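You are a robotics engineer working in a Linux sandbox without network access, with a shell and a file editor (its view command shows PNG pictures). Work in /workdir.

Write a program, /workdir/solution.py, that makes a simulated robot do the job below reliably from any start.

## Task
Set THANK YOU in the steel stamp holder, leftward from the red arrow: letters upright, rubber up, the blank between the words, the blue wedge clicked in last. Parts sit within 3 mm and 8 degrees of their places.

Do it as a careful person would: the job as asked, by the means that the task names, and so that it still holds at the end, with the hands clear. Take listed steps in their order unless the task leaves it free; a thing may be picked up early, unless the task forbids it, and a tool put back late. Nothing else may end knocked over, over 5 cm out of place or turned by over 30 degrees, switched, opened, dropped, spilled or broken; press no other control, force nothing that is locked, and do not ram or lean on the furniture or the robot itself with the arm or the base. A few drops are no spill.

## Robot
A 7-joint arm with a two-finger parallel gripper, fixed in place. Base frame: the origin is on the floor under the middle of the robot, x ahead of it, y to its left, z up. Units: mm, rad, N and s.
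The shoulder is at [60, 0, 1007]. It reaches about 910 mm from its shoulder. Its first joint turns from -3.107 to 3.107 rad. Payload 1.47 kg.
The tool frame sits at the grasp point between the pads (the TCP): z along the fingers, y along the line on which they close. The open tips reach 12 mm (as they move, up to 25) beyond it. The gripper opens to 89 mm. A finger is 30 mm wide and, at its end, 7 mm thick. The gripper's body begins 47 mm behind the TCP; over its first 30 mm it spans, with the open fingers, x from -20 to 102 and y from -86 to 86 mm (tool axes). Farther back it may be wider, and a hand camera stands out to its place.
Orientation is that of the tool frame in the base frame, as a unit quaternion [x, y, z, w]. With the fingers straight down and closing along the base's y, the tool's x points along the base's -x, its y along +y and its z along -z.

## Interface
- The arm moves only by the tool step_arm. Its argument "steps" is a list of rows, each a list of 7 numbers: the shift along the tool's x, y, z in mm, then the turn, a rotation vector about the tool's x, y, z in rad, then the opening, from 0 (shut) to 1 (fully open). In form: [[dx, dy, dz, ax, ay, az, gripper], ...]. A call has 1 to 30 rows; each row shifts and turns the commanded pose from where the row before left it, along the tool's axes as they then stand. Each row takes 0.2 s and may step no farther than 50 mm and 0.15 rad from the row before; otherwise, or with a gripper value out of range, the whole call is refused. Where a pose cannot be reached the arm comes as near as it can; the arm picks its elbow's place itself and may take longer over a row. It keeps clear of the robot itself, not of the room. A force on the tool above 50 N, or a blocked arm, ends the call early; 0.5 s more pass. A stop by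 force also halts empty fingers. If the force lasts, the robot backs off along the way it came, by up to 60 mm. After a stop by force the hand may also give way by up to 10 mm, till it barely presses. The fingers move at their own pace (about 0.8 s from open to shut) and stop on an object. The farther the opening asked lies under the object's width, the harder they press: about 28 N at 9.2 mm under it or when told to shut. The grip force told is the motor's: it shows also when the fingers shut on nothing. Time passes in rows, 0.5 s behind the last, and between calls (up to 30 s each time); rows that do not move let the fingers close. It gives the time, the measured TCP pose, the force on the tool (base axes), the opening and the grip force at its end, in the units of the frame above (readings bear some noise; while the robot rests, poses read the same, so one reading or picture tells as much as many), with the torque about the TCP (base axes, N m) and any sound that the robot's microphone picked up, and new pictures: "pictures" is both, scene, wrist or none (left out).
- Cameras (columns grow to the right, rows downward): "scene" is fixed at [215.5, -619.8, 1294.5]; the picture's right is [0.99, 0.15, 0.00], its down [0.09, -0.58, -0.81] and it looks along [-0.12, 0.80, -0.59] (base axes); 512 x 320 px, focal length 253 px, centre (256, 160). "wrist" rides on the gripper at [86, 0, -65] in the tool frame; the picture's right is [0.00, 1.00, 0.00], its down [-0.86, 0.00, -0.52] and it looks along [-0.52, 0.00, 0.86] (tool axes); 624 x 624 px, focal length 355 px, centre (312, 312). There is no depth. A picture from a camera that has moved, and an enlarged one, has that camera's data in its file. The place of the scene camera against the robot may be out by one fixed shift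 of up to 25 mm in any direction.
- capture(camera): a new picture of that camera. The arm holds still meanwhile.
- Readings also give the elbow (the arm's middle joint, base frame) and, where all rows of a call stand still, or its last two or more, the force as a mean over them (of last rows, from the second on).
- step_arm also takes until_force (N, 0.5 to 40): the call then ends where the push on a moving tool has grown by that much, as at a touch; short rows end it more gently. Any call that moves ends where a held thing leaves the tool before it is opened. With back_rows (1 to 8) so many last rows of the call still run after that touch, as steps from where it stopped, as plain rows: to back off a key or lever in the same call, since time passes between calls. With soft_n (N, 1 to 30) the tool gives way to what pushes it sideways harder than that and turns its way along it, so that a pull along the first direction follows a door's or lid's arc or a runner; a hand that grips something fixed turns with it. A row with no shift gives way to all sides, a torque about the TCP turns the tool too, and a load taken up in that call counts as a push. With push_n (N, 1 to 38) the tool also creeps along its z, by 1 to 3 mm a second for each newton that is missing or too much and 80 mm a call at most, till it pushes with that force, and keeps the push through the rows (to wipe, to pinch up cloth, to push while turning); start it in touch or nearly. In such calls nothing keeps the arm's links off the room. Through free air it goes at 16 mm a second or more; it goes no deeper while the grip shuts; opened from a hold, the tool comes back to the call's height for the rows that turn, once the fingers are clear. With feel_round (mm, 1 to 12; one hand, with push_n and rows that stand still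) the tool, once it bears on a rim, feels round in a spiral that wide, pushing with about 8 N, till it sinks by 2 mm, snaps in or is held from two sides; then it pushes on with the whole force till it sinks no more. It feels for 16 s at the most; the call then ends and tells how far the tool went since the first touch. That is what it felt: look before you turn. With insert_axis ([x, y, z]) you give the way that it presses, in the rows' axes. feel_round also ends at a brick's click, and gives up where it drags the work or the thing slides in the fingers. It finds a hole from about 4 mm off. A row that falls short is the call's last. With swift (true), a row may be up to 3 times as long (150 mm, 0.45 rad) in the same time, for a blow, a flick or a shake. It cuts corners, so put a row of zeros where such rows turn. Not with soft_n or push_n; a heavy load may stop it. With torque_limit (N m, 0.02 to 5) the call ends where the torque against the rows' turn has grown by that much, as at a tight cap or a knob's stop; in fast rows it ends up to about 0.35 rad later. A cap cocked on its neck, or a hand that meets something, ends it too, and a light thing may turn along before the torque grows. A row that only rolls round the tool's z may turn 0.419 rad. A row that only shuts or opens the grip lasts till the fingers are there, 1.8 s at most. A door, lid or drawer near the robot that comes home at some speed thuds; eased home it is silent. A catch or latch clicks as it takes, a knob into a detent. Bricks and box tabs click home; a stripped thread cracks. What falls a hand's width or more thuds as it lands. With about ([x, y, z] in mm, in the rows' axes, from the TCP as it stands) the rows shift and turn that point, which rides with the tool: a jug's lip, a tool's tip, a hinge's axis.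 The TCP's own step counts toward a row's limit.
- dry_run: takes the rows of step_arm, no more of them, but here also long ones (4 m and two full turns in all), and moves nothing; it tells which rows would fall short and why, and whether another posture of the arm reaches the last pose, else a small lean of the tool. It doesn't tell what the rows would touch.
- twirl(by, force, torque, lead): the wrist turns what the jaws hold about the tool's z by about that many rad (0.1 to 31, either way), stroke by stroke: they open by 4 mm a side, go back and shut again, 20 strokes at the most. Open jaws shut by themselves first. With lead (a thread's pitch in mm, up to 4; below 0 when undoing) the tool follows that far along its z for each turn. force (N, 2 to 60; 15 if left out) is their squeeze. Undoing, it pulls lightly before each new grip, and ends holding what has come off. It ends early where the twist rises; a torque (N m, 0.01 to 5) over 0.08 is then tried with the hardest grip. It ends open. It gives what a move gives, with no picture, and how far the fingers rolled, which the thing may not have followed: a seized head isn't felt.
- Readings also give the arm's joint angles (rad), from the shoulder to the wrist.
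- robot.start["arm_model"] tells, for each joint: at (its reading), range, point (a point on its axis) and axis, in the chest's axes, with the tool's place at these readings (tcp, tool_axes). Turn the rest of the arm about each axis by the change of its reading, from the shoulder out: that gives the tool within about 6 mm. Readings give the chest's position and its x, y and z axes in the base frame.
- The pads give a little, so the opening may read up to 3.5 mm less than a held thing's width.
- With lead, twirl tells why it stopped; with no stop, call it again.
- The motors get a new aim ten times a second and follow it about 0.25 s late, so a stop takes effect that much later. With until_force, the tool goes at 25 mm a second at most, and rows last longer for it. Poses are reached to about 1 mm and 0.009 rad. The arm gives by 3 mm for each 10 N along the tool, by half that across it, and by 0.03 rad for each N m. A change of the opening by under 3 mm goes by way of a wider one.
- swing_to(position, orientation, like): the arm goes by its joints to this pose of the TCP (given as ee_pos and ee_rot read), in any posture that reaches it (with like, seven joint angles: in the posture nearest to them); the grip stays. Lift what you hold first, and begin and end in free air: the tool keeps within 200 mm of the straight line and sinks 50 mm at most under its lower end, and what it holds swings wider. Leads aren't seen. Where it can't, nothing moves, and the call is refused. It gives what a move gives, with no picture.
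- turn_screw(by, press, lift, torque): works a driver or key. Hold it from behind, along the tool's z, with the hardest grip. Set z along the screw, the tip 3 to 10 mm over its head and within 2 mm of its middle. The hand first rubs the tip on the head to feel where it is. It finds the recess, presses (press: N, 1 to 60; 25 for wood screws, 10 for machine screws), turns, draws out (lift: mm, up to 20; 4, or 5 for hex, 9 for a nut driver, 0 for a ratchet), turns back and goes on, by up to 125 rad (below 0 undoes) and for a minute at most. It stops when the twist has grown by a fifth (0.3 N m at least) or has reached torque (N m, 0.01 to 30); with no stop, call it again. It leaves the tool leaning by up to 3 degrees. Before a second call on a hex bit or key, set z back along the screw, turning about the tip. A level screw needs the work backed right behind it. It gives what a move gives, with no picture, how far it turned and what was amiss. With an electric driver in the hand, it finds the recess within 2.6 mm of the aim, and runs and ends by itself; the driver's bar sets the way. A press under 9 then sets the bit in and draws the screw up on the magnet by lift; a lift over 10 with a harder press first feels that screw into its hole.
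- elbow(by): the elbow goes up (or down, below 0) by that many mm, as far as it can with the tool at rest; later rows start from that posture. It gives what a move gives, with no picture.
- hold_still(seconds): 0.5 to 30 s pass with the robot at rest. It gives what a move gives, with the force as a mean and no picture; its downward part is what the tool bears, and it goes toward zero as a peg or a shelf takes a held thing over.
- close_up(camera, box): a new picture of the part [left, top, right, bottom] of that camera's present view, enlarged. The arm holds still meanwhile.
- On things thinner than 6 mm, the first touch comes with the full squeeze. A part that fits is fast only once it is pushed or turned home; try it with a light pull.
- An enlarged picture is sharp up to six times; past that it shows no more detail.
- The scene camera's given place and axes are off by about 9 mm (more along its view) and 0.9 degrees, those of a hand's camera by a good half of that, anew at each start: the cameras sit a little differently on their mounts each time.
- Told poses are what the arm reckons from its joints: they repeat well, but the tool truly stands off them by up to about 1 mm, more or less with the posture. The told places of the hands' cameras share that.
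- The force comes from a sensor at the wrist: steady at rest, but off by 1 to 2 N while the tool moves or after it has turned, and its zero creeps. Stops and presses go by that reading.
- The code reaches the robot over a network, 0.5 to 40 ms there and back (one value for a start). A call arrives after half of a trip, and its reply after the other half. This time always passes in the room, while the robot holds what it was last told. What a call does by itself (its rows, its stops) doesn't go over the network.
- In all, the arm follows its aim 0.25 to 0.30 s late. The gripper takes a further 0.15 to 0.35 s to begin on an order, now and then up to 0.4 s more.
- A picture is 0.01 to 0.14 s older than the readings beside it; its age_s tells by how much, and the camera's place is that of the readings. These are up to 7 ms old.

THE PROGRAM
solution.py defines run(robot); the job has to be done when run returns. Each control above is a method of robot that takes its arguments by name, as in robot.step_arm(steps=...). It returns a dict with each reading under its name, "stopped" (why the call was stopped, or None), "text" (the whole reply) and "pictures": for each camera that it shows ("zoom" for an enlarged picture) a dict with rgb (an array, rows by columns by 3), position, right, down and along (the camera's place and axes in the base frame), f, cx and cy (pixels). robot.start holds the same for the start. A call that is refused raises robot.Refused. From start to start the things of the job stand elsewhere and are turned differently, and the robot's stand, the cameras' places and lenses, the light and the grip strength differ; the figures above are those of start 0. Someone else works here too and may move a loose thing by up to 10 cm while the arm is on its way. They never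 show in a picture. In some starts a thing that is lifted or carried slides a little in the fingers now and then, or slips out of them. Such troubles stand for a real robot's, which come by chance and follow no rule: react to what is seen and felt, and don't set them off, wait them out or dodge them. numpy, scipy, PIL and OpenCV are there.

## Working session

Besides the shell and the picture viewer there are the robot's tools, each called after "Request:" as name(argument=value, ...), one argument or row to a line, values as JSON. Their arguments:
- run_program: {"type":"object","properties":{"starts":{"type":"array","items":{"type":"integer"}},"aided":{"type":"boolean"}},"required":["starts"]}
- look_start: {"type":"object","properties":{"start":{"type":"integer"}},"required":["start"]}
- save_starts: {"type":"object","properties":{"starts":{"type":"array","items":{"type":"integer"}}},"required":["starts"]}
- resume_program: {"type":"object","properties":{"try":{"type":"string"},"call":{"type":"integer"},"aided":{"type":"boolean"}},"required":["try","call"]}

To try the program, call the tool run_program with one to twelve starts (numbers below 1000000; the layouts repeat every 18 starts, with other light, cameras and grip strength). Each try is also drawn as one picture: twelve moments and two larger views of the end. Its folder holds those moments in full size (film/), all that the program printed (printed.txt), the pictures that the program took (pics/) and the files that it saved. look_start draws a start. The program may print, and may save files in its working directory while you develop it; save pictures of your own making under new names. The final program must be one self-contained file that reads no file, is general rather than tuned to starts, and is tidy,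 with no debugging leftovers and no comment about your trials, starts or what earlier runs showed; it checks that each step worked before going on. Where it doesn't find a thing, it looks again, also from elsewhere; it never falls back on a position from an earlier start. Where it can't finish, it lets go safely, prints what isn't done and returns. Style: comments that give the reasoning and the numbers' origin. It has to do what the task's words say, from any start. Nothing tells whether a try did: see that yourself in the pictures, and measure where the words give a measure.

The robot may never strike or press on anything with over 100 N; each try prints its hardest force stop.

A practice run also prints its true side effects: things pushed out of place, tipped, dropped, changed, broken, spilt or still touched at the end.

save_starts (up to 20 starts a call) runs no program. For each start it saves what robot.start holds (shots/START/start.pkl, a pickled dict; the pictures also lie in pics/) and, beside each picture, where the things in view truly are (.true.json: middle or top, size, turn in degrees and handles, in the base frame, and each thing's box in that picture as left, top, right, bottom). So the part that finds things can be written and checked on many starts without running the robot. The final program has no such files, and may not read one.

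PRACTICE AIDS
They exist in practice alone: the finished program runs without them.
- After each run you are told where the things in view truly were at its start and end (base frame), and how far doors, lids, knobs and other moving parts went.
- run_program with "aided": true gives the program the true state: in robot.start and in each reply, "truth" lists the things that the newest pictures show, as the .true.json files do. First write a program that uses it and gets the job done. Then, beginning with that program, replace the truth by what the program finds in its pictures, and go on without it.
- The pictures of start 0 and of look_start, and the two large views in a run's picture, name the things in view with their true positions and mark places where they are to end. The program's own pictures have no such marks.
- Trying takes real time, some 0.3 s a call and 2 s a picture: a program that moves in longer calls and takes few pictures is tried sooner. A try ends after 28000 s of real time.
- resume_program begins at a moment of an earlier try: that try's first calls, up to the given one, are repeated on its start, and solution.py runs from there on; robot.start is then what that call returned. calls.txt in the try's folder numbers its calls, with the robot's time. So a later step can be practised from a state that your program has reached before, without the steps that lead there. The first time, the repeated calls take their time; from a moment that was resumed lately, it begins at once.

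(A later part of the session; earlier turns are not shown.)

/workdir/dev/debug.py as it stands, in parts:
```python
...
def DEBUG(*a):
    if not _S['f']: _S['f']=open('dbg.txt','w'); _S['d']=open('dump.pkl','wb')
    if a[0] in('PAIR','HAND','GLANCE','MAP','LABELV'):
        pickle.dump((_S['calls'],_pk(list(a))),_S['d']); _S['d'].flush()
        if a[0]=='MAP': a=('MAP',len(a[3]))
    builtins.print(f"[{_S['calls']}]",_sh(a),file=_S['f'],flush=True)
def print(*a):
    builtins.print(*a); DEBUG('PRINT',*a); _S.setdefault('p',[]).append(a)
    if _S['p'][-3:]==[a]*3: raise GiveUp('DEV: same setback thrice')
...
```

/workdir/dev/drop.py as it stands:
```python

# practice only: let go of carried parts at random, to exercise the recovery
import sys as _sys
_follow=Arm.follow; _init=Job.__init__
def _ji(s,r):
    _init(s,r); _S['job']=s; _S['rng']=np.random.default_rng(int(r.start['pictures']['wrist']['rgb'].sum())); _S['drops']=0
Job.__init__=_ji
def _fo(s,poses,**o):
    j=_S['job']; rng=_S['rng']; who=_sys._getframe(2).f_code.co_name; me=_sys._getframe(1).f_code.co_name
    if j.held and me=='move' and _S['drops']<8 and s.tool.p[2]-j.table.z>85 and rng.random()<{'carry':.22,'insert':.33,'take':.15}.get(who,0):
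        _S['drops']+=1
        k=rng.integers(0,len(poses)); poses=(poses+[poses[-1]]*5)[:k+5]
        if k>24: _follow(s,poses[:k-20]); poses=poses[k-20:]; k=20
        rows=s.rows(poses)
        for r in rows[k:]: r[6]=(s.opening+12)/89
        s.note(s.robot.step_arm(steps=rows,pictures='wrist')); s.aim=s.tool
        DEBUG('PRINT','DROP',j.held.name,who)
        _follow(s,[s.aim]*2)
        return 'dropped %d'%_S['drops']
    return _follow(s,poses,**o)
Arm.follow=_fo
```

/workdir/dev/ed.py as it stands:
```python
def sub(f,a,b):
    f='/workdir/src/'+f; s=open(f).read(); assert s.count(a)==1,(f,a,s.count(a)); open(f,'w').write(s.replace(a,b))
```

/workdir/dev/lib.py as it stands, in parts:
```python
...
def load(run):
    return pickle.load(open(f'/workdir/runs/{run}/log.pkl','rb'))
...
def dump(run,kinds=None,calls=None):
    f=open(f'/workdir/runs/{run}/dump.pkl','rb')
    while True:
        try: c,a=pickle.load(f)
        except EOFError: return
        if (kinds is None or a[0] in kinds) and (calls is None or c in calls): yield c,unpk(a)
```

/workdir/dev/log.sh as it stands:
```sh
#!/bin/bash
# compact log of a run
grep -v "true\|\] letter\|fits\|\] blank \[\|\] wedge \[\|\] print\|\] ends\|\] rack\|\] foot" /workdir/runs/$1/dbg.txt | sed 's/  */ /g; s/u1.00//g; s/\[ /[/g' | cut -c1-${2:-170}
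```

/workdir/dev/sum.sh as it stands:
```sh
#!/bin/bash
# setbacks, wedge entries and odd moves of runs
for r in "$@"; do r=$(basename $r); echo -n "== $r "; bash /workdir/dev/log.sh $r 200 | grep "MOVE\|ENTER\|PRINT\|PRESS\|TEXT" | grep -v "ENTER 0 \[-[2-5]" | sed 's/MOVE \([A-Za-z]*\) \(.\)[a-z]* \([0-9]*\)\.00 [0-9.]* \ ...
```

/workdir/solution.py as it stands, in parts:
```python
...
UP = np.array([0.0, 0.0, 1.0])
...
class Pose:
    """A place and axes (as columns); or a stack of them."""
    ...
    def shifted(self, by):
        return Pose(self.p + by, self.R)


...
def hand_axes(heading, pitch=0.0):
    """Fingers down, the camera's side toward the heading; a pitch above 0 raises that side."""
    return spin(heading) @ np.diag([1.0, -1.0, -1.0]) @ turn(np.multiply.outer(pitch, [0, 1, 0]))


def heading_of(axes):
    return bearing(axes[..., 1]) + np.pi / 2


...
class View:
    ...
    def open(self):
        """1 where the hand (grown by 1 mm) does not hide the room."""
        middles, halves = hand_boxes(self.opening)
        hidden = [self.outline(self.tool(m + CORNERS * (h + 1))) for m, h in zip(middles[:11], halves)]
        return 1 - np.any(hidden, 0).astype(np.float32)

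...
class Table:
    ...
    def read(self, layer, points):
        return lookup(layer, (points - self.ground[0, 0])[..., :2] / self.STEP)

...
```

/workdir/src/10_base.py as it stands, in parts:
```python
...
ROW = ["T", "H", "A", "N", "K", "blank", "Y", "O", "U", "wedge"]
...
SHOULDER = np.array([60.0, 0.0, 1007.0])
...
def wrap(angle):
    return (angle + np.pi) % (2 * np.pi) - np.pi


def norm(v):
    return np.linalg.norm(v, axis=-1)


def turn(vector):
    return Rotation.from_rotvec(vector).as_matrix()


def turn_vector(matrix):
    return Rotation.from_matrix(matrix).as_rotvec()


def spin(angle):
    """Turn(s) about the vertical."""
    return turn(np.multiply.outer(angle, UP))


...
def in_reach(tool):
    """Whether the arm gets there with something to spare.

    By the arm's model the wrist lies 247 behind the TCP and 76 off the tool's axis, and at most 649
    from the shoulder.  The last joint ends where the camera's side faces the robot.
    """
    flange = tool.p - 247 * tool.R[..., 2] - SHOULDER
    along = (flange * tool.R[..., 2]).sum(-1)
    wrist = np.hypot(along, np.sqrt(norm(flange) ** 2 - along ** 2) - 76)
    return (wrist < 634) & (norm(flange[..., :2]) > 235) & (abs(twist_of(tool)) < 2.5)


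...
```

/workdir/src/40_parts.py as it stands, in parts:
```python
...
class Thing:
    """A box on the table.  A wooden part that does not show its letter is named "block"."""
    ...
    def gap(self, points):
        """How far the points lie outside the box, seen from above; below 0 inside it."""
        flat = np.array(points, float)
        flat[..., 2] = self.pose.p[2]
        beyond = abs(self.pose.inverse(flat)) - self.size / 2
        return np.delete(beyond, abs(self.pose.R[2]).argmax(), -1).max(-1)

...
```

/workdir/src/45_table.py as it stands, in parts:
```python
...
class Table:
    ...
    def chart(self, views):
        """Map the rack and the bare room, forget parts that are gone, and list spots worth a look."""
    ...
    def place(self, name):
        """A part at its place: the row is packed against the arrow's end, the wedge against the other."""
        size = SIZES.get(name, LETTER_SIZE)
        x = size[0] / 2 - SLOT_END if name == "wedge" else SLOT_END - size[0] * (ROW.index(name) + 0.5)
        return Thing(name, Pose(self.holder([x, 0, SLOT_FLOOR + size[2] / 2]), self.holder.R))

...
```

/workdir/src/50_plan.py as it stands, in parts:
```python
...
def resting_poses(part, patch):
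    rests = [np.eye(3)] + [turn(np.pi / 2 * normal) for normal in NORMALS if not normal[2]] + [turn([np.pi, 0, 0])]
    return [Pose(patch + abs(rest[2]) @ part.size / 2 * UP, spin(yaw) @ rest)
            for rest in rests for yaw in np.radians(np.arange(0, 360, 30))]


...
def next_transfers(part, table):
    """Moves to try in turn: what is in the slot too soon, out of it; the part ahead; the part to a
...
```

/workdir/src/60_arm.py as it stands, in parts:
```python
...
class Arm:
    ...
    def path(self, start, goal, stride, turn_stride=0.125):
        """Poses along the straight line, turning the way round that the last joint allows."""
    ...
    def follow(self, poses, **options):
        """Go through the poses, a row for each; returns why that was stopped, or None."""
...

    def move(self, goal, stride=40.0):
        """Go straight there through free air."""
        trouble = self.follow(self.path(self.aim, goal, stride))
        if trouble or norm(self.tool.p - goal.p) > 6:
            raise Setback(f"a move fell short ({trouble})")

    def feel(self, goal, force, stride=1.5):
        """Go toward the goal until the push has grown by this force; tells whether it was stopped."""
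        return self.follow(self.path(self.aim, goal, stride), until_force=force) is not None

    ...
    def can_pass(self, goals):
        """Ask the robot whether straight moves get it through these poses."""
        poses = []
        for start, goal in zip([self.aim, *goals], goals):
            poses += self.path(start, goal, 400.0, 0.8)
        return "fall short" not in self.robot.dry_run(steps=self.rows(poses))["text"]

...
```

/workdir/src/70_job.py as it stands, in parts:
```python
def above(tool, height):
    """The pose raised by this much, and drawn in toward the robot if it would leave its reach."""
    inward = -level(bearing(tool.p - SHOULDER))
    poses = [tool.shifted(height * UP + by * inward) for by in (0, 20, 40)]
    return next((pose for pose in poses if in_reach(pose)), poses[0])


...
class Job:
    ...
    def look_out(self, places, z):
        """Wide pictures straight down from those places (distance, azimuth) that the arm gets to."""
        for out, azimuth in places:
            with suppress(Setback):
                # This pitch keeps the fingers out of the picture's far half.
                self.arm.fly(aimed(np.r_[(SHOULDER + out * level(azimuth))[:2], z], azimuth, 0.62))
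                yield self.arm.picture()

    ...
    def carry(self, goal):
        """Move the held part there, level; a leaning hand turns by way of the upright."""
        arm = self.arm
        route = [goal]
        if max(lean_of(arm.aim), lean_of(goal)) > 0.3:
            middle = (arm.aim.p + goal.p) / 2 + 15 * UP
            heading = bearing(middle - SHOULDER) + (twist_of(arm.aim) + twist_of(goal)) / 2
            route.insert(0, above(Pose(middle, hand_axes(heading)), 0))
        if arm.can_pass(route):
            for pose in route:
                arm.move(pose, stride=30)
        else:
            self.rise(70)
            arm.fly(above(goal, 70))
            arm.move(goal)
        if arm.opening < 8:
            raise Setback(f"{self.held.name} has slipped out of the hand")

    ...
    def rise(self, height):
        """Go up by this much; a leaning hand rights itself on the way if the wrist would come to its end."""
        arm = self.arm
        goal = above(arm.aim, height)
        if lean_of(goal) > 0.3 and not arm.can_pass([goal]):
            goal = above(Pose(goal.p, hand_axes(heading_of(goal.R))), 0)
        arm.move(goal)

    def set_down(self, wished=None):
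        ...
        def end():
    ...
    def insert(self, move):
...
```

```bash
cd /workdir && python3 - <<'E'
exec(open('dev/ed.py').read())
sub('70_job.py','''        if arm.can_pass(route):
''','''        # A straight move from a wrist that is not bent down may flip it, which costs reach later.
        if arm.reply["joint angles"][5] > 0.2 and arm.can_pass(route):
''')
sub('70_job.py','''            with suppress(Setback):
                arm.move(arm.aim.shifted(low * UP), stride=12)
''','''            arm.approach(arm.aim.shifted(low * UP), stride=12)
''')
sub('70_job.py','''"""Go up by this much; a leaning hand rights itself on the way if the wrist would come to its end."""''','''"""Go up by this much or as far as the arm gets; a leaning hand rights itself if that is needed."""''')
sub('70_job.py','''            goal = above(Pose(goal.p, hand_axes(heading_of(goal.R))), 0)
        arm.move(goal)
''','''            goal = above(Pose(goal.p, hand_axes(heading_of(goal.R))), 0)
        arm.approach(goal)
''')
sub('60_arm.py','''    def move(self, goal, stride=40.0):
        """Go straight there through free air."""
        trouble = self.follow(self.path(self.aim, goal, stride))
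''','''    def approach(self, goal, stride=40.0, **options):
        """Go straight toward the goal as far as the arm gets; returns why it fell short, or None."""
        return self.follow(self.path(self.aim, goal, stride), **options)

    def move(self, goal, stride=40.0):
        """Go straight there through free air."""
        trouble = self.approach(goal, stride)
''')
sub('60_arm.py','self.follow(self.path(self.aim, goal, stride), until_force=force) is not None','self.approach(goal, stride, until_force=force) is not None')
sub('70_job.py','''            self.rise(70)
''','''            DEBUG("PRINT", "FLY", arm.reply["joint angles"][4:6])
            self.rise(70)
''')
E
sed -i "s/who=_sys._getframe(2)/who=_sys._getframe(3)/; s/me=_sys._getframe(1)/me=_sys._getframe(2)/; s/'take':.15/'take':.1,'leave_edge':.15/" dev/drop.py
cat src/*.py dev/debug.py > solution.py
```

```text
(no output)
```

Request:
resume_program(
  try="050_start57",
  call=348,
  aided=true,
)

```text
start 57: the program ran to its end; ended at 606 s after 121 calls; force stops 0; side effects: none; picture: runs/052_start57/film.png
truly, at the start (base frame, mm): letter t block middle [651.0, -6.0, 777.0], turned 112.0 degrees; letter h block middle [526.0, 77.0, 769.0], turned 143.0 degrees; letter a block middle [550.0, 53.0, 777.0], turned 107.0 degrees; letter n block middle [480.0, 129.0, 777.0], turned -112.0 degrees; letter k block middle [763.0, 43.0, 777.0], turned 112.0 degrees; blank stamp block middle [805.0, 81.0, 776.0], turned 10.0 degrees; letter y block middle [468.0, 279.0, 777.0], turned -87.0 degrees; letter o block middle [829.0, 38.0, 777.0], turned -74.0 degrees; letter u block middle [401.0, 319.0, 777.0], turned -98.0 degrees; blue wedge middle [690.0, 88.0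, 786.0], turned -45.0 degrees; steel stamp holder middle [452.0, 382.0, 769.0], turned -45.0 degrees; letter f block middle [510.0, 180.0, 785.0], turned -45.0 degrees; letter l block middle [632.0, 234.0, 785.0], turned -45.0 degrees; letter e block middle [622.0, 156.0, 785.0], turned -45.0 degrees
truly, at the end (base frame, mm): letter h block middle [274.0, 561.0, 769.0], turned 39.0 degrees; letter a block middle [550.0, 53.0, 777.0], turned 107.0 degrees; letter n block middle [480.0, 129.0, 777.0], turned -112.0 degrees; letter k block middle [763.0, 43.0, 777.0], turned 112.0 degrees; blank stamp block middle [805.0, 81.0, 776.0], turned 10.0 degrees; letter y block middle [468.0, 279.0, 777.0], turned -87.0 degrees; letter o block middle [829.0, 38.0, 777.0], turned -74.0 degrees; letter u block middle [401.0, 319.0, 777.0], turned -98.0 degrees; blue wedge middle [690.0, 88.0, 786.0], turned -45.0 degrees; finished card bread slice middle [233.0, 792.0, 761.0], turned -39.0 degrees; steel stamp holder middle [452.0, 382.0, 769.0], turned -45.0 degrees; finished card bread slice middle [290.0, 856.0, 761.0], turned -54.0 degrees; outer tile bottom flap middle [573.0, 622.0, 763.0], turned to 10.1 degrees (shut 180.0, open 0.0); outer tile left flap middle [579.0, 671.0, 763.0], turned to 9.1 degrees (shut 180.0, open 0.0); bread tile middle [600.0, 645.0, 762.0], turned -51.0 degrees; outer tile right flap middle [622.0, 618.0, 763.0], turned to 14.1 degrees (shut 180.0, open 0.0)
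truly, parts that move: outer tile bottom flap turns from 180 (shut) to 0 (open) degrees: 10.1 at the start, 10.1 to 10.1 on the way, 10.1 at the end; outer tile right flap turns from 180 (shut) to 0 (open) degrees: 14.1 at the start, 14.1 to 14.1 on the way, 14.1 at the end; outer tile left flap turns from 180 (shut) to 0 (open) degrees: 9.1 at the start, 9.1 to 9.1 on the way, 9.1 at the end; outer tile top flap turns from 180 (shut) to 0 (open) degrees: 30.1 at the start, 30.1 to 30.1 on the way, 30.1 at the end; inner tile bottom flap turns from 180 (shut) to 0 (open) degrees: 12.1 at the start, 12.1 to 12.1 on the way, 12.1 at the end; inner tile left flap turns from 180 (shut) to 0 (open) degrees: 16.1 at the start, 16.1 to 16.1 on the way, 16.1 at the end
Looking again: the arm finds no way.
Looking again: the arm finds no way.
Looking again: the arm finds no way.
Not finished: DEV: same setback thrice.  Not set: H, A, N, K, blank, Y, O, U, wedge.
```

Request:
resume_program(
  try="050_start55",
  call=530,
  aided=true,
)

```text
start 55: the program ran to its end; ended at 770 s after 47 calls; force stops 0; side effects: none; picture: runs/053_start55/film.png
truly, at the start (base frame, mm): letter t block middle [617.0, 101.0, 777.0], turned 126.0 degrees; letter h block middle [346.0, 349.0, 777.0], turned -21.0 degrees; letter a block middle [506.0, 155.0, 777.0], turned 67.0 degrees; letter n block middle [464.0, 203.0, 777.0], turned -132.0 degrees; letter k block middle [450.0, 249.0, 777.0], turned 90.0 degrees; blank stamp block middle [553.0, 296.0, 784.0], turned -45.0 degrees; letter y block middle [562.0, 109.0, 777.0], turned -144.0 degrees; letter o block middle [521.0, 397.0, 777.0], turned -50.0 degrees; letter u block middle [727.0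, 203.0, 777.0], turned -65.0 degrees; blue wedge middle [712.0, 115.0, 778.0], turned -151.0 degrees; letter e block middle [587.0, 262.0, 785.0], turned -45.0 degrees; letter stamp rack middle [587.0, 262.0, 767.0], turned -45.0 degrees; letter f block middle [475.0, 286.0, 785.0], turned -45.0 degrees; letter l block middle [597.0, 340.0, 785.0], turned -45.0 degrees
truly, at the end (base frame, mm): letter t block middle [477.0, 435.0, 783.0], turned -45.0 degrees; letter h block middle [464.0, 448.0, 783.0], turned -45.0 degrees; letter a block middle [275.0, 599.0, 777.0], turned -1.0 degrees; letter n block middle [387.0, 483.0, 795.0], turned 135.0 degrees; letter k block middle [450.0, 249.0, 777.0], turned 90.0 degrees; blank stamp block middle [553.0, 296.0, 784.0], turned -45.0 degrees; letter y block middle [562.0, 109.0, 777.0], turned -144.0 degrees; letter o block middle [318.0, 431.0, 777.0], turned -60.0 degrees; letter u block middle [727.0, 203.0, 777.0], turned -65.0 degrees
truly, parts that move: inner tile bottom flap turns from 180 (shut) to 0 (open) degrees: 12.1 at the start, 12.1 to 12.1 on the way, 12.1 at the end; inner tile left flap turns from 180 (shut) to 0 (open) degrees: 16.1 at the start, 16.1 to 16.1 on the way, 16.1 at the end; outer tile bottom flap turns from 180 (shut) to 0 (open) degrees: 10.1 at the start, 10.1 to 10.1 on the way, 10.1 at the end; outer tile left flap turns from 180 (shut) to 0 (open) degrees: 9.1 at the start, 9.1 to 9.1 on the way, 9.1 at the end; inner tile right flap turns from 180 (shut) to 0 (open) degrees: 28.1 at the start, 28.1 to 28.1 on the way, 28.1 at the end
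Not finished: the holder was not found.  Not set: T, H, A, N, K, blank, Y, O, U, wedge.
```

```bash
cd /workdir && bash dev/sum.sh runs/052* runs/053*
```

```text
== 052_start57 |block F22p62 FLY 1.1 -0.7 TEXT dry_run would fall short: row 3, 4 (row 3: the arm is stretched; short by 9.0 mm and 0.27 rad; another posture of the arm reaches the last pose) !!: the arm finds no way. FLY 1.3 -0.7 TEXT dry_run would fall short: row 2 (row 2: joint 6 at its end (1 is at the shoulder); short by 32.0 mm and 0.49 rad; another posture of the arm reaches the last pose) !!: the arm finds no way. FLY 1.5 -0.7 TEXT dry_run would fall short: row 2 (row 2: joint 6 at its end (1 is at the shoulder); short by 52.0 mm and 0.51 rad; another posture of the arm reaches the last pose) !!: the arm finds no way. FLY 1.8 -0.7 TEXT dry_run would fall short: row 2 (row 2: joint 6 at its end (1 is at the shoulder); short by 89.0 mm and 0.68 rad; another posture of the arm reaches the last pose) Not finished: DEV: same setback thrice. Not  
== 053_start55 TEXT dry_run would fall short: row 2, 3, 4, 5 (row 2: the arm would meet the robot's body; short by 10.0 mm and 0.05 rad; no clear posture reaches the last pose from here; it does with the tool  TEXT dry_run would fall short: row 3, 4, 5 (row 3: joint 2, 4 at its end (1 is at the shoulder); short by 204.0 mm and 0.49 rad; another posture of the arm reaches the last pose) TEXT dry_run would fall short: row 2, 3, 4, 5 (row 2: the arm would meet the robot's body; short by 37.0 mm and 0.12 rad; no clear posture reaches the last pose from here; it does with the tool  Not finished: the holder was not found. Not  
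```

```bash
cd /workdir && grep REFUSED runs/052_start57/dbg.txt | tail -2; cat > dev/ik.py <<'E'
exec(open('/workdir/dev/lib.py').read())
m=pickle.load(open(sorted(glob.glob('/workdir/shots/*/start.pkl'))[0],'rb'))['arm_model']
at=np.array(m['at']);P=np.array(m['point'])+[0,0,1007];A=np.array(m['axis']);rg=np.array(m['range'])
def fk(q):
    T=Pose(np.array(m['tcp'])+[0,0,1007],np.array(m['tool_axes']).T)
    for i in range(6,-1,-1):
        R=turn(A[i]*(q[i]-at[i])); T=Pose(P[i]-R@P[i],R)@T
    return T
def ik(goal,seed):
    def r(x):
        T=fk(np.insert(x,2,0)); return np.r_[(T.p-goal.p)/200,turn_vector(T.R@goal.R.T)]
    s=least_squares(r,np.delete(seed,2),max_nfev=30); q=wrap(np.insert(s.x,2,0))
    return q if s.cost<1e-7 and (q>rg[:,0]).all() and (q<rg[:,1]).all() and q[3]>.4 else None
if __name__=='__main__':
  for out in (380,500,620,760):
    for pitch in (28,40,62):
        row=[]
        for tw in (0,.3,.6,.9,1.2,1.5,1.9):
            g=Pose(np.array([60.+out,0,790]),hand_axes(tw,np.radians(pitch))); like=np.array([0,.2,0,1.9,0,.9,-tw])
            S=[q for q in (ik(g,np.array([0,.2,0,1.9,a,b,c])) for a,b,c in((0,.9,-tw),(-1.5,.9,-2),(1.5,-.9,1),(0,-.5,0),(1.5,.9,0))) if q is not None]
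            q=min(S,key=lambda q:norm(q-like)) if S else None
            f=g.p-247*g.R[:,2]-SHOULDER
            row.append(f"{'x' if not in_reach(g) else ' '}{q[4]:4.1f}/{q[5]:4.1f}:{f@g.R[:,2]-1.1*norm(f)+320:4.0f}" if S else '     none     ')
        print(out,pitch,*row)
E
python3 dev/ik.py
```

```text
[102] REFUSED swing_to it found no way there; nothing moved
[107] REFUSED swing_to it found no way there; nothing moved
380 28  -0.0/-0.3: 153  -1.0/-0.3: 136   1.5/ 0.3:  91   1.2/ 0.4:  22   1.0/ 0.6: -61   0.8/ 0.7:-151   0.5/ 0.9:-268
380 40 x-0.0/-0.8: 238 x-0.6/-0.7: 214  -1.2/-0.7: 148   1.5/ 0.6:  51   1.1/ 0.8: -64   0.9/ 0.9:-186   0.6/ 1.1:-343
380 62      none      x-0.6/-1.5: 265 x-1.1/-1.2: 171   1.6/ 1.1:  37   1.3/ 1.2:-118   1.0/ 1.3:-281   0.7/ 1.5:-490
500 28  -0.0/-0.2:  77   1.4/ 0.1:  59   1.2/ 0.3:   8   1.0/ 0.5: -71   0.8/ 0.7:-168   0.7/ 0.8:-275   0.5/ 1.0:-415
500 40  -0.0/-0.6: 184  -0.7/-0.5: 158  -1.4/-0.6:  86   1.4/ 0.6: -24   1.1/ 0.8:-158   0.9/ 1.0:-304   0.6/ 1.2:-494
500 62  -0.0/-1.3: 287  -0.5/-1.2: 250  -1.1/-1.1: 146   1.7/ 1.0:  -7   1.3/ 1.1:-191   1.0/ 1.3:-389   0.8/ 1.6:-644
620 28   0.0/ 0.0:   1   0.8/ 0.2: -19   0.9/ 0.4: -76   0.8/ 0.6:-165   0.7/ 0.8:-277   0.6/ 1.0:-400   0.4/ 1.3:-563
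620 40  -0.0/-0.3: 129  -1.3/-0.4: 101   1.5/ 0.4:  20   1.2/ 0.6:-103   1.0/ 0.9:-257   0.8/ 1.1:-425   0.6/ 1.5:-647
620 62  -0.0/-1.0: 266  -0.6/-0.9: 226  -1.2/-0.9: 112   1.6/ 0.9: -61   1.3/ 1.2:-272   1.0/ 1.4:-502      none     
760 28   0.0/ 0.4: -87   0.3/ 0.4:-110   0.5/ 0.6:-175   0.5/ 0.9:-277      none           none           none     
760 40   0.0/-0.0:  66   1.0/ 0.2:  34   1.0/ 0.5: -57   0.9/ 0.8:-198 x 0.8/ 1.2:-374      none           none     
760 62  -0.0/-0.6: 240  -0.8/-0.6: 195   1.8/ 0.6:  67   1.4/ 0.9:-129 x 1.2/ 1.3:-372      none           none     
```

```bash
cd /workdir && python3 - <<'E'
exec(open('dev/ed.py').read())
sub('70_job.py','''        # A straight move from a wrist that is not bent down may flip it, which costs reach later.
        if arm.reply["joint angles"][5] > 0.2 and arm.can_pass(route):
''','''        if arm.can_pass(route):
''')
sub('10_base.py','''    from the shoulder.  The last joint ends where the camera's side faces the robot.
''','''    from the shoulder.  It flips over where the fingers point farther outward than the forearm, and
    the last joint ends where the camera's side faces the robot.
''')
sub('10_base.py','''    return (wrist < 634) & (norm''','''    unflipped = along < 1.1 * norm(flange) - 310
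    return (wrist < 634) & unflipped & (norm''')
E
cat > dev/fuzz2.py <<'E'
exec(open('/workdir/dev/lib.py').read())
DEBUG=lambda *a:None
import collections
# whole chains of moves for a fallen part at random places on the table
rng=np.random.default_rng(0)
for run in sys.argv[1:]:
    c,a=next(dump(run,['MAP'])); table=a[1]; table.chart(a[2]); res=collections.Counter()
    for i in range(30):
        while True:
            p=table.holder([rng.uniform(-150,480),rng.uniform(-170,60),0])
            if min(f.gap(p) for f in table.fixtures)>22 and norm((p-SHOULDER)[:2])<800: break
        name=rng.choice(['T','wedge']); part=Thing(name,I); q=resting_poses(part,p)[rng.integers(0,72)]
        part=Thing(name,Pose(q.p,spin(rng.uniform(0,1))@q.R)); chain=[]
        for k in range(7):
            table.parts=[table.place(m) for m in ROW[:ROW.index(name)]]+[part]
            m=next(next_transfers(part,table),None)
            if not m or m.final: break
            chain.append(int(np.degrees(np.arcsin(m.tool.R[2,0])))); part=replace(part,pose=m.goal)
        ok=m and m.final
        res[len(chain) if ok else 'FAIL']+=1
        if not ok: print('  ',name,p,q.R[2],chain)
    print(run,table.holder.p,dict(res),flush=True)
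E
for r in 039_start112 045_start49 050_start53 050_start57; do python3 dev/fuzz2.py $r & done; wait
```

```text
045_start49 [243.81 596.06 759.94] {1: 10, 2: 13, 0: 7}
050_start53 [350.46 351.95 760.07] {1: 14, 3: 4, 0: 7, 2: 5}
050_start57 [455.7  386.16 759.01] {1: 9, 2: 12, 0: 7, 3: 2}
039_start112 [526.82 315.2  760.05] {1: 7, 3: 4, 0: 5, 2: 14}
```

```bash
cd /workdir && cat src/*.py dev/debug.py dev/drop.py > solution.py
```

```text
(no output)
```

Request:
run_program(
  starts=[59,60,61,63,67,75],
  aided=true,
)

```text
start 59: the program ran to its end; ended at 1459 s after 1027 calls; force stops 0; side effects: none; picture: runs/054_start59/film.png
truly, at the start (base frame, mm): letter t block middle [522.0, 86.0, 777.0], turned 4.0 degrees; letter h block middle [674.0, 223.0, 785.0], turned -46.0 degrees; letter a block middle [725.0, -6.0, 777.0], turned -118.0 degrees; letter n block middle [603.0, 22.0, 777.0], turned 109.0 degrees; letter k block middle [744.0, 58.0, 777.0], turned 35.0 degrees; blank stamp block middle [364.0, 257.0, 776.0], turned 54.0 degrees; letter y block middle [552.0, 171.0, 785.0], turned -46.0 degrees; letter o block middle [425.0, 249.0, 777.0], turned -63.0 degrees; letter u block middle [460.0, 150.0, 777.0], turned 79.0 degrees; blue wedge middle [696.0, 111.0, 786.0], turned -46.0 degrees; steel stamp holder middle [453.0, 382.0, 769.0], turned -45.0 degrees; letter f block middle [518.0, 206.0, 785.0], turned -46.0 degrees; letter l block middle [641.0, 257.0, 785.0], turned -46.0 degrees; inner tile bottom flap middle [632.0, 503.0, 763.0], turned to 12.1 degrees (shut 180.0, open 0.0); letter e block middle [630.0, 180.0, 785.0], turned -46.0 degrees; inner tile left flap middle [634.0, 552.0, 763.0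], turned to 16.1 degrees (shut 180.0, open 0.0)
truly, at the end (base frame, mm): letter t block middle [514.0, 330.0, 783.0], turned -44.0 degrees; letter h block middle [502.0, 343.0, 783.0], turned 136.0 degrees; letter a block middle [489.0, 355.0, 783.0], turned -44.0 degrees; letter n block middle [476.0, 368.0, 783.0], turned -44.0 degrees; letter k block middle [463.0, 380.0, 783.0], turned -44.0 degrees; blank stamp block middle [450.0, 393.0, 782.0], turned 136.0 degrees; letter y block middle [437.0, 406.0, 783.0], turned -44.0 degrees; letter o block middle [424.0, 418.0, 783.0], turned -44.0 degrees; letter u block middle [412.0, 431.0, 783.0], turned -45.0 degrees; blue wedge middle [398.0, 444.0, 784.0], turned 136.0 degrees; steel stamp holder middle [454.0, 383.0, 769.0], turned -44.0 degrees; letter f block middle [518.0, 206.0, 785.0], turned -46.0 degrees; letter l block middle [641.0, 257.0, 785.0], turned -46.0 degrees; letter e block middle [630.0, 180.0, 785.0], turned -46.0 degrees; letter stamp rack middle [630.0, 180.0, 767.0], turned -46.0 degrees; bread tile middle [658.0, 528.0, 762.0], turned -46.0 degrees
truly, parts that move: inner tile bottom flap turns from 180 (shut) to 0 (open) degrees: 12.1 at the start, 12.1 to 12.1 on the way, 12.1 at the end; inner tile left flap turns from 180 (shut) to 0 (open) degrees: 16.1 at the start, 16.1 to 16.1 on the way, 16.1 at the end; outer tile bottom flap turns from 180 (shut) to 0 (open) degrees: 10.1 at the start, 10.1 to 10.1 on the way, 10.1 at the end
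Looking again: a move fell short (dropped 1).
Looking again: a move fell short (dropped 2).
Looking again: a move fell short (dropped 3).
Looking again: a move fell short (dropped 4).
Looking again: the hand met something on its way down to block.
Looking again: a move fell short (dropped 5).
Looking again: a move fell short (dropped 6).
Looking again: a move fell short (dropped 7).
Looking again: a move fell short (dropped 8).
Looking again: the fingers did not shut on K as they should.
THANK YOU is set and the wedge has clicked in.

start 60: the program ran to its end; ended at 722 s after 617 calls; force stops 0; side effects: none; picture: runs/054_start60/film.png
truly, at the start (base frame, mm): letter t block middle [468.0, 251.0, 777.0], turned -119.0 degrees; letter h block middle [472.0, 197.0, 777.0], turned -57.0 degrees; letter a block middle [498.0, 300.0, 777.0], turned -165.0 degrees; letter n block middle [803.0, 93.0, 777.0], turned -38.0 degrees; letter k block middle [776.0, 58.0, 777.0], turned -132.0 degrees; blank stamp block middle [581.0, 85.0, 776.0], turned 48.0 degrees; letter y block middle [658.0, 13.0, 777.0], turned 36.0 degrees; letter o block middle [407.0, 331.0, 777.0], turned 150.0 degrees; letter u block middle [693.0, -16.0, 777.0], turned 12.0 degrees; blue wedge middle [816.0, 128.0, 767.0], turned 35.0 degrees; letter f block middle [546.0, 215.0, 785.0], turned -45.0 degrees; steel stamp holder middle [488.0, 417.0, 769.0], turned -45.0 degrees; letter e block middle [658.0, 191.0, 785.0], turned -45.0 degrees; letter l block middle [667.0, 269.0, 785.0], turned -45.0 degrees; letter stamp rack middle [658.0, 191.0, 767.0], turned -45.0 degrees
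truly, at the end (base frame, mm): letter t block middle [586.0, 403.0, 777.0], turned -45.0 degrees; letter h block middle [472.0, 197.0, 777.0], turned -57.0 degrees; letter a block middle [498.0, 300.0, 777.0], turned -165.0 degrees; letter n block middle [803.0, 93.0, 777.0], turned -38.0 degrees; letter k block middle [776.0, 58.0, 777.0], turned -132.0 degrees; blank stamp block middle [581.0, 85.0, 776.0], turned 48.0 degrees; letter y block middle [658.0, 13.0, 777.0], turned 36.0 degrees; letter o block middle [407.0, 331.0, 777.0], turned 150.0 degrees; letter u block middle [693.0, -16.0, 777.0], turned 12.0 degrees; blue wedge middle [816.0, 128.0, 767.0], turned 35.0 degrees
truly, parts that move: inner tile bottom flap turns from 180 (shut) to 0 (open) degrees: 12.1 at the start, 12.1 to 12.1 on the way, 12.1 at the end; inner tile left flap turns from 180 (shut) to 0 (open) degrees: 16.1 at the start, 16.1 to 16.1 on the way, 16.1 at the end; outer tile bottom flap turns from 180 (shut) to 0 (open) degrees: 10.1 at the start, 10.1 to 10.1 on the way, 10.1 at the end; outer tile right flap turns from 180 (shut) to 0 (open) degrees: 14.1 at the start, 14.1 to 14.1 on the way, 14.1 at the end; outer tile left flap turns from 180 (shut) to 0 (open) degrees: 9.1 at the start, 9.1 to 9.1 on the way, 9.1 at the end; outer tile top flap turns from 180 (shut) to 0 (open) degrees: 30.1 at the start, 30.1 to 30.1 on the way, 30.1 at the end; inner tile right flap turns from 180 (shut) to 0 (open) degrees: 28.1 at the start, 28.1 to 28.1 on the way, 28.1 at the end; inner tile top flap turns from 180 (shut) to 0 (open) degrees: 34 at the start, 34 to 34 on the way, 34 at the end
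Looking again: a move fell short (dropped 1).
Looking again: T is not found.
Looking again: T is not found.
Looking again: T is not found.
Not finished: DEV: same setback thrice.  Not set: T, H, A, N, K, blank, Y, O, U, wedge.

start 61: the program ran to its end; ended at 1227 s after 852 calls; force stops 0; side effects: none; picture: runs/054_start61/film.png
truly, at the start (base frame, mm): letter t block middle [432.0, 239.0, 777.0], turned -157.0 degrees; letter h block middle [528.0, 281.0, 769.0], turned 129.0 degrees; letter a block middle [471.0, 69.0, 777.0], turned 23.0 degrees; letter n block middle [543.0, 77.0, 785.0], turned -45.0 degrees; letter k block middle [590.0, -55.0, 777.0], turned 92.0 degrees; blank stamp block middle [504.0, 37.0, 776.0], turned -42.0 degrees; letter y block middle [650.0, -69.0, 777.0], turned 129.0 degrees; letter o block middle [535.0, -10.0, 777.0], turned -29.0 degrees; letter u block middle [735.0, 42.0, 777.0], turned -159.0 degrees; blue wedge middle [720.0, -40.0, 778.0], turned 79.0 degrees; letter f block middle [475.0, 144.0, 785.0], turned -45.0 degrees; letter e block middle [587.0, 120.0, 785.0], turned -45.0 degrees; letter stamp rack middle [587.0, 120.0, 767.0], turned -45.0 degrees
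truly, at the end (base frame, mm): letter h block middle [465.0, 306.0, 783.0], turned 135.0 degrees; letter a block middle [452.0, 319.0, 783.0], turned -45.0 degrees; letter n block middle [439.0, 332.0, 783.0], turned 135.0 degrees; letter k block middle [426.0, 344.0, 783.0], turned -45.0 degrees; blank stamp block middle [414.0, 357.0, 782.0], turned 135.0 degrees; letter y block middle [401.0, 370.0, 783.0], turned -45.0 degrees; letter o block middle [370.0, 399.0, 777.0], turned -134.0 degrees; steel stamp holder middle [417.0, 347.0, 769.0], turned -45.0 degrees; letter f block middle [475.0, 144.0, 785.0], turned -45.0 degrees; grey craft mat middle [672.0, 460.0, 761.0], turned -45.0 degrees; paper triangle middle [698.0, 367.0, 762.0], its own corners [[689.0, 365.0, 762.0], [704.0, 356.0, 762.0], [704.0, 356.0, 762.0], [700.0, 381.0, 762.0]], 100% lying open; glue bottle middle [728.0, 425.0, 781.0], turned -172.0 degrees; letter stamp rack middle [587.0, 120.0, 767.0], turned -45.0 degrees; finished card bread slice middle [198.0, 757.0, 761.0], turned -39.0 degrees
truly, parts that move: inner tile bottom flap turns from 180 (shut) to 0 (open) degrees: 12.1 at the start, 12.1 to 12.1 on the way, 12.1 at the end; inner tile left flap turns from 180 (shut) to 0 (open) degrees: 16.1 at the start, 16.1 to 16.1 on the way, 16.1 at the end; outer tile bottom flap turns from 180 (shut) to 0 (open) degrees: 10.1 at the start, 10.1 to 10.1 on the way, 10.1 at the end; outer tile left flap turns from 180 (shut) to 0 (open) degrees: 9.1 at the start, 9.1 to 9.1 on the way, 9.1 at the end; inner tile right flap turns from 180 (shut) to 0 (open) degrees: 28.1 at the start, 28.1 to 28.1 on the way, 28.1 at the end
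Looking again: a move fell short (dropped 1).
Looking again: a move fell short (stopped in row 13: the held thing left the tool; the commanded pose is now the measured one).
Looking again: a move fell short (dropped 2).
Looking again: a move fell short (dropped 3).
Looking again: the fingers did not shut on block as they should.
Looking again: a move fell short (stopped in row 10: the held thing left the tool; the commanded pose is now the measured one).
Looking again: a move fell short (dropped 4).
Looking again: a move fell short (dropped 5).
Looking again: a move fell short (dropped 6).
Looking again: the fingers did not shut on block as they should.
Looking again: the fingers did not shut on block as they should.
Looking again: the fingers did not shut on block as they should.
Not finished: DEV: same setback thrice.  Not set: O, U, wedge.

start 63: the program ran to its end; ended at 1514 s after 1068 calls; force stops 0; side effects: none; picture: runs/054_start63/film.png
truly, at the start (base frame, mm): letter t block middle [440.0, 234.0, 777.0], turned -57.0 degrees; letter h block middle [525.0, 146.0, 777.0], turned 67.0 degrees; letter a block middle [564.0, 110.0, 777.0], turned 93.0 degrees; letter n block middle [656.0, 24.0, 777.0], turned -45.0 degrees; letter k block middle [772.0, 177.0, 777.0], turned 70.0 degrees; blank stamp block middle [588.0, 260.0, 784.0], turned -45.0 degrees; letter y block middle [428.0, 380.0, 777.0], turned 49.0 degrees; letter o block middle [437.0, 321.0, 777.0], turned -39.0 degrees; letter u block middle [378.0, 299.0, 777.0], turned 87.0 degrees; blue wedge middle [761.0, 110.0, 778.0], turned -134.0 degrees; steel stamp holder middle [452.0, 453.0, 769.0], turned -45.0 degrees; letter f block middle [510.0,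 251.0, 785.0], turned -45.0 degrees; letter l block middle [632.0, 304.0, 785.0], turned -45.0 degrees; letter e block middle [622.0, 227.0, 785.0], turned -45.0 degrees; letter stamp rack middle [622.0, 227.0, 767.0], turned -45.0 degrees
truly, at the end (base frame, mm): letter t block middle [513.0, 400.0, 783.0], turned -45.0 degrees; letter h block middle [501.0, 413.0, 783.0], turned 135.0 degrees; letter a block middle [488.0, 425.0, 783.0], turned -45.0 degrees; letter n block middle [475.0, 438.0, 783.0], turned 135.0 degrees; letter k block middle [462.0, 451.0, 783.0], turned -45.0 degrees; blank stamp block middle [450.0, 464.0, 782.0], turned 135.0 degrees; letter y block middle [437.0, 477.0, 783.0], turned -45.0 degrees; letter o block middle [424.0, 489.0, 783.0], turned 135.0 degrees; letter u block middle [411.0, 502.0, 783.0], turned -45.0 degrees; blue wedge middle [399.0, 515.0, 784.0], turned 134.0 degrees; steel stamp holder middle [453.0, 453.0, 769.0], turned -45.0 degrees; letter f block middle [510.0, 251.0, 785.0], turned -45.0 degrees; letter l block middle [632.0, 304.0, 785.0], turned -45.0 degrees; letter e block middle [623.0, 226.0, 785.0], turned -44.0 degrees; letter stamp rack middle [622.0, 227.0, 767.0], turned -45.0 degrees; bread tile middle [657.0, 599.0, 762.0], turned -46.0 degrees
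truly, parts that move: inner tile bottom flap turns from 180 (shut) to 0 (open) degrees: 12.1 at the start, 12.1 to 12.1 on the way, 12.1 at the end; inner tile left flap turns from 180 (shut) to 0 (open) degrees: 16.1 at the start, 16.1 to 16.1 on the way, 16.1 at the end; outer tile bottom flap turns from 180 (shut) to 0 (open) degrees: 10.1 at the start, 10.1 to 10.1 on the way, 10.1 at the end
Looking again: a move fell short (dropped 1).
Looking again: a move fell short (dropped 2).
Looking again: the fingers did not shut on H as they should.
Looking again: a move fell short (dropped 3).
Looking again: a move fell short (dropped 4).
Looking again: a move fell short (dropped 5).
Looking again: a move fell short (dropped 6).
Looking again: a move fell short (stopped in row 3: the held thing left the tool; the commanded pose is now the measured one).
Looking again: a move fell short (dropped 7).
Looking again: a move fell short (dropped 8).
Looking again: a move fell short (stopped in row 1: the held thing left the tool; the commanded pose is now the measured one).
THANK YOU is set and the wedge has clicked in.

start 67: the program ran to its end; ended at 1245 s after 869 calls; force stops 0; side effects: none; picture: runs/054_start67/film.png
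truly, at the start (base frame, mm): letter t block middle [535.0, 232.0, 777.0], turned 67.0 degrees; letter h block middle [217.0, 410.0, 777.0], turned -133.0 degrees; letter a block middle [201.0, 525.0, 777.0], turned 68.0 degrees; letter n block middle [435.0, 170.0, 777.0], turned -69.0 degrees; letter k block middle [493.0, 186.0, 777.0], turned 151.0 degrees; blank stamp block middle [350.0, 251.0, 776.0], turned 10.0 degrees; letter y block middle [318.0, 301.0, 769.0], turned 27.0 degrees; letter o block middle [391.0, 211.0, 777.0], turned -132.0 degrees; letter u block middle [581.0, 251.0, 777.0], turned -126.0 degrees; blue wedge middle [478.0, 300.0, 786.0], turned -45.0 degrees; letter e block middle [410.0, 368.0, 785.0], turned -45.0 degrees; letter stamp rack middle [410.0, 368.0, 767.0], turned -45.0 degrees
truly, at the end (base frame, mm): letter t block middle [300.0, 541.0, 783.0], turned -45.0 degrees; letter h block middle [288.0, 554.0, 783.0], turned 135.0 degrees; letter a block middle [275.0, 566.0, 783.0], turned -45.0 degrees; letter n block middle [262.0, 579.0, 783.0], turned 135.0 degrees; letter k block middle [249.0, 592.0, 783.0], turned -45.0 degrees; blank stamp block middle [237.0, 604.0, 782.0], turned -45.0 degrees; letter y block middle [224.0, 617.0, 783.0], turned -45.0 degrees; letter o block middle [212.0, 630.0, 783.0], turned -45.0 degrees; letter u block middle [199.0, 643.0, 783.0], turned -45.0 degrees; blue wedge middle [186.0, 656.0, 784.0], turned 135.0 degrees; steel stamp holder middle [240.0, 594.0, 769.0], turned -45.0 degrees; letter f block middle [298.0, 392.0, 785.0], turned -45.0 degrees; letter l block middle [420.0, 446.0, 785.0], turned -45.0 degrees; letter e block middle [410.0, 368.0, 785.0], turned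 -45.0 degrees; letter stamp rack middle [410.0, 368.0, 767.0], turned -45.0 degrees; grey craft mat middle [495.0, 707.0, 761.0], turned -45.0 degrees
truly, parts that move: inner tile bottom flap turns from 180 (shut) to 0 (open) degrees: 12.1 at the start, 12.1 to 12.1 on the way, 12.1 at the end; inner tile left flap turns from 180 (shut) to 0 (open) degrees: 16.1 at the start, 16.1 to 16.1 on the way, 16.1 at the end
Looking again: a move fell short (dropped 1).
Looking again: a move fell short (dropped 2).
Looking again: a move fell short (dropped 3).
Looking again: a move fell short (dropped 4).
Looking again: a move fell short (dropped 5).
Looking again: a move fell short (dropped 6).
Looking again: a move fell short (dropped 7).
Looking again: a move fell short (dropped 8).
THANK YOU is set and the wedge has clicked in.

start 75: the program ran to its end; ended at 1547 s after 1076 calls; force stops 0; side effects: none; picture: runs/054_start75/film.png
truly, at the start (base frame, mm): letter t block middle [651.0, -6.0, 777.0], turned 112.0 degrees; letter h block middle [526.0, 77.0, 769.0], turned 143.0 degrees; letter a block middle [550.0, 53.0, 777.0], turned 107.0 degrees; letter n block middle [480.0, 129.0, 777.0], turned -112.0 degrees; letter k block middle [763.0, 43.0, 777.0], turned 112.0 degrees; blank stamp block middle [805.0, 81.0, 776.0], turned 10.0 degrees; letter y block middle [468.0, 279.0, 777.0], turned -87.0 degrees; letter o block middle [829.0, 38.0, 777.0], turned -74.0 degrees; letter u block middle [401.0, 319.0, 777.0], turned -98.0 degrees; blue wedge middle [690.0, 88.0, 786.0], turned -45.0 degrees; letter f block middle [510.0, 180.0, 785.0], turned -45.0 degrees; steel stamp holder middle [452.0, 382.0, 769.0],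 turned -45.0 degrees; letter l block middle [632.0, 234.0, 785.0], turned -45.0 degrees; letter e block middle [622.0, 156.0, 785.0], turned -45.0 degrees; letter stamp rack middle [622.0, 156.0, 767.0], turned -45.0 degrees
truly, at the end (base frame, mm): letter t block middle [512.0, 328.0, 783.0], turned -45.0 degrees; letter h block middle [500.0, 341.0, 783.0], turned 135.0 degrees; letter a block middle [487.0, 354.0, 783.0], turned -45.0 degrees; letter n block middle [474.0, 367.0, 783.0], turned 135.0 degrees; letter k block middle [462.0, 380.0, 783.0], turned -45.0 degrees; blank stamp block middle [449.0, 392.0, 782.0], turned 135.0 degrees; letter y block middle [436.0, 405.0, 783.0], turned -45.0 degrees; letter o block middle [424.0, 418.0, 783.0], turned -45.0 degrees; letter u block middle [411.0, 431.0, 783.0], turned -45.0 degrees; blue wedge middle [398.0, 443.0, 784.0], turned -45.0 degrees; steel stamp holder middle [452.0, 382.0, 769.0], turned -45.0 degrees; letter f block middle [510.0, 180.0, 785.0], turned -45.0 degrees; letter l block middle [632.0, 234.0, 785.0], turned -45.0 degrees; letter e block middle [622.0, 156.0, 785.0], turned -45.0 degrees; letter stamp rack middle [622.0, 156.0, 767.0], turned -45.0 degrees; bread tile middle [657.0, 528.0, 762.0], turned -46.0 degrees
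truly, parts that move: inner tile bottom flap turns from 180 (shut) to 0 (open) degrees: 12.1 at the start, 12.1 to 12.1 on the way, 12.1 at the end; inner tile left flap turns from 180 (shut) to 0 (open) degrees: 16.1 at the start, 16.1 to 16.1 on the way, 16.1 at the end; inner tile right flap turns from 180 (shut) to 0 (open) degrees: 28.1 at the start, 28.1 to 28.1 on the way, 28.1 at the end; outer tile bottom flap turns from 180 (shut) to 0 (open) degrees: 10.1 at the start, 10.1 to 10.1 on the way, 10.1 at the end; outer tile left flap turns from 180 (shut) to 0 (open) degrees: 9.1 at the start, 9.1 to 9.1 on the way, 9.1 at the end
Looking again: a move fell short (dropped 1).
Looking again: a move fell short (dropped 2).
Looking again: a move fell short (dropped 3).
Looking again: the fingers did not shut on block as they should.
Looking again: a move fell short (dropped 4).
Looking again: a move fell short (dropped 5).
Looking again: a move fell short (dropped 6).
Looking again: a move fell short (dropped 7).
Looking again: a move fell short (dropped 8).
Looking again: a move fell short (stopped in row 8: the held thing left the tool; the commanded pose is now the measured one).
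Looking again: a move fell short (stopped in row 20: the held thing left the tool; the commanded pose is now the measured one).
THANK YOU is set and the wedge has clicked in.
```

```bash
cd /workdir && ls && ls runs | tail -20 && wc -l src/*.py && cat dev/final.sh dev/sum.sh dev/log.sh
```

```text
dev
pics
runs
shots
solution.py
src
start0
045_start51
046_start112
047_start49
048_start51
049_start49
050_start53
050_start54
050_start55
050_start56
050_start57
050_start58
051_start57
052_start57
053_start55
054_start59
054_start60
054_start61
054_start63
054_start67
054_start75
  243 src/10_base.py
  101 src/20_view.py
  124 src/30_label.py
  335 src/40_parts.py
  151 src/45_table.py
  171 src/50_plan.py
  138 src/60_arm.py
  513 src/70_job.py
 1776 total
cat src/*.py | grep -v 'DEBUG(' > solution.py
python3 - <<'PY'
import ast,re,collections
s=open('solution.py').read(); t=ast.parse(s)
words=collections.Counter(re.findall(r'[A-Za-z_]\w*',ast.unparse(t)))
for n in ast.walk(t):
    if isinstance(n,(ast.FunctionDef,ast.ClassDef)) and words[n.name]<2 and not n.name.startswith('__'): print('unused def',n.name)
    if isinstance(n,ast.alias) and words[(n.asname or n.name)]<2: print('unused import',n.name)
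    if isinstance(n,ast.Attribute) and isinstance(n.ctx,ast.Store) and not any(isinstance(m,ast.Attribute) and m.attr==n.attr and isinstance(m.ctx,ast.Load) for m in ast.walk(t)): print('unused attr',n.attr)
for f in [t]+[n for n in ast.walk(t) if isinstance(n,ast.FunctionDef)]:
    st={n.id for n in ast.walk(f) if isinstance(n,ast.Name) and isinstance(n.ctx,ast.Store)}|({a.arg for a in f.args.args} if f is not t else set())
    ld={n.id for n in ast.walk(f) if isinstance(n,ast.Name) and isinstance(n.ctx,ast.Load)}
    if st-ld-{'_','self'}: print('unused var',getattr(f,'name','module'),st-ld-{'_','self'})
print(len(s.splitlines()),'lines; over 120:',[i+1 for i,l in enumerate(s.splitlines()) if len(l)>120])
PY
#!/bin/bash
# setbacks, wedge entries and odd moves of runs
for r in "$@"; do r=$(basename $r); echo -n "== $r "; bash /workdir/dev/log.sh $r 200 | grep "MOVE\|ENTER\|PRINT\|PRESS\|TEXT" | grep -v "ENTER 0 \[-[2-5]" | sed 's/MOVE \([A-Za-z]*\) \(.\)[a-z]* \([0-9]*\)\.00 [0-9.]* \([-0-9]*\).*/|\1 \2\3p\4/; s/ T22p0//; s/^\[[0-9]*\] //; s/ENTER/E/; s/PRINT \(.\{0,44\}\).*/\1/; s/TEXT step_arm //' | tr '\n' ' ' | sed 's/\(\.[0-9]\)[0-9]/\1/g; s/heard: //g; s/Looking again/!!/g'; echo; done
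#!/bin/bash
# compact log of a run
grep -v "true\|\] letter\|fits\|\] blank \[\|\] wedge \[\|\] print\|\] ends\|\] rack\|\] foot" /workdir/runs/$1/dbg.txt | sed 's/  */ /g; s/u1.00//g; s/\[ /[/g' | cut -c1-${2:-170}
```

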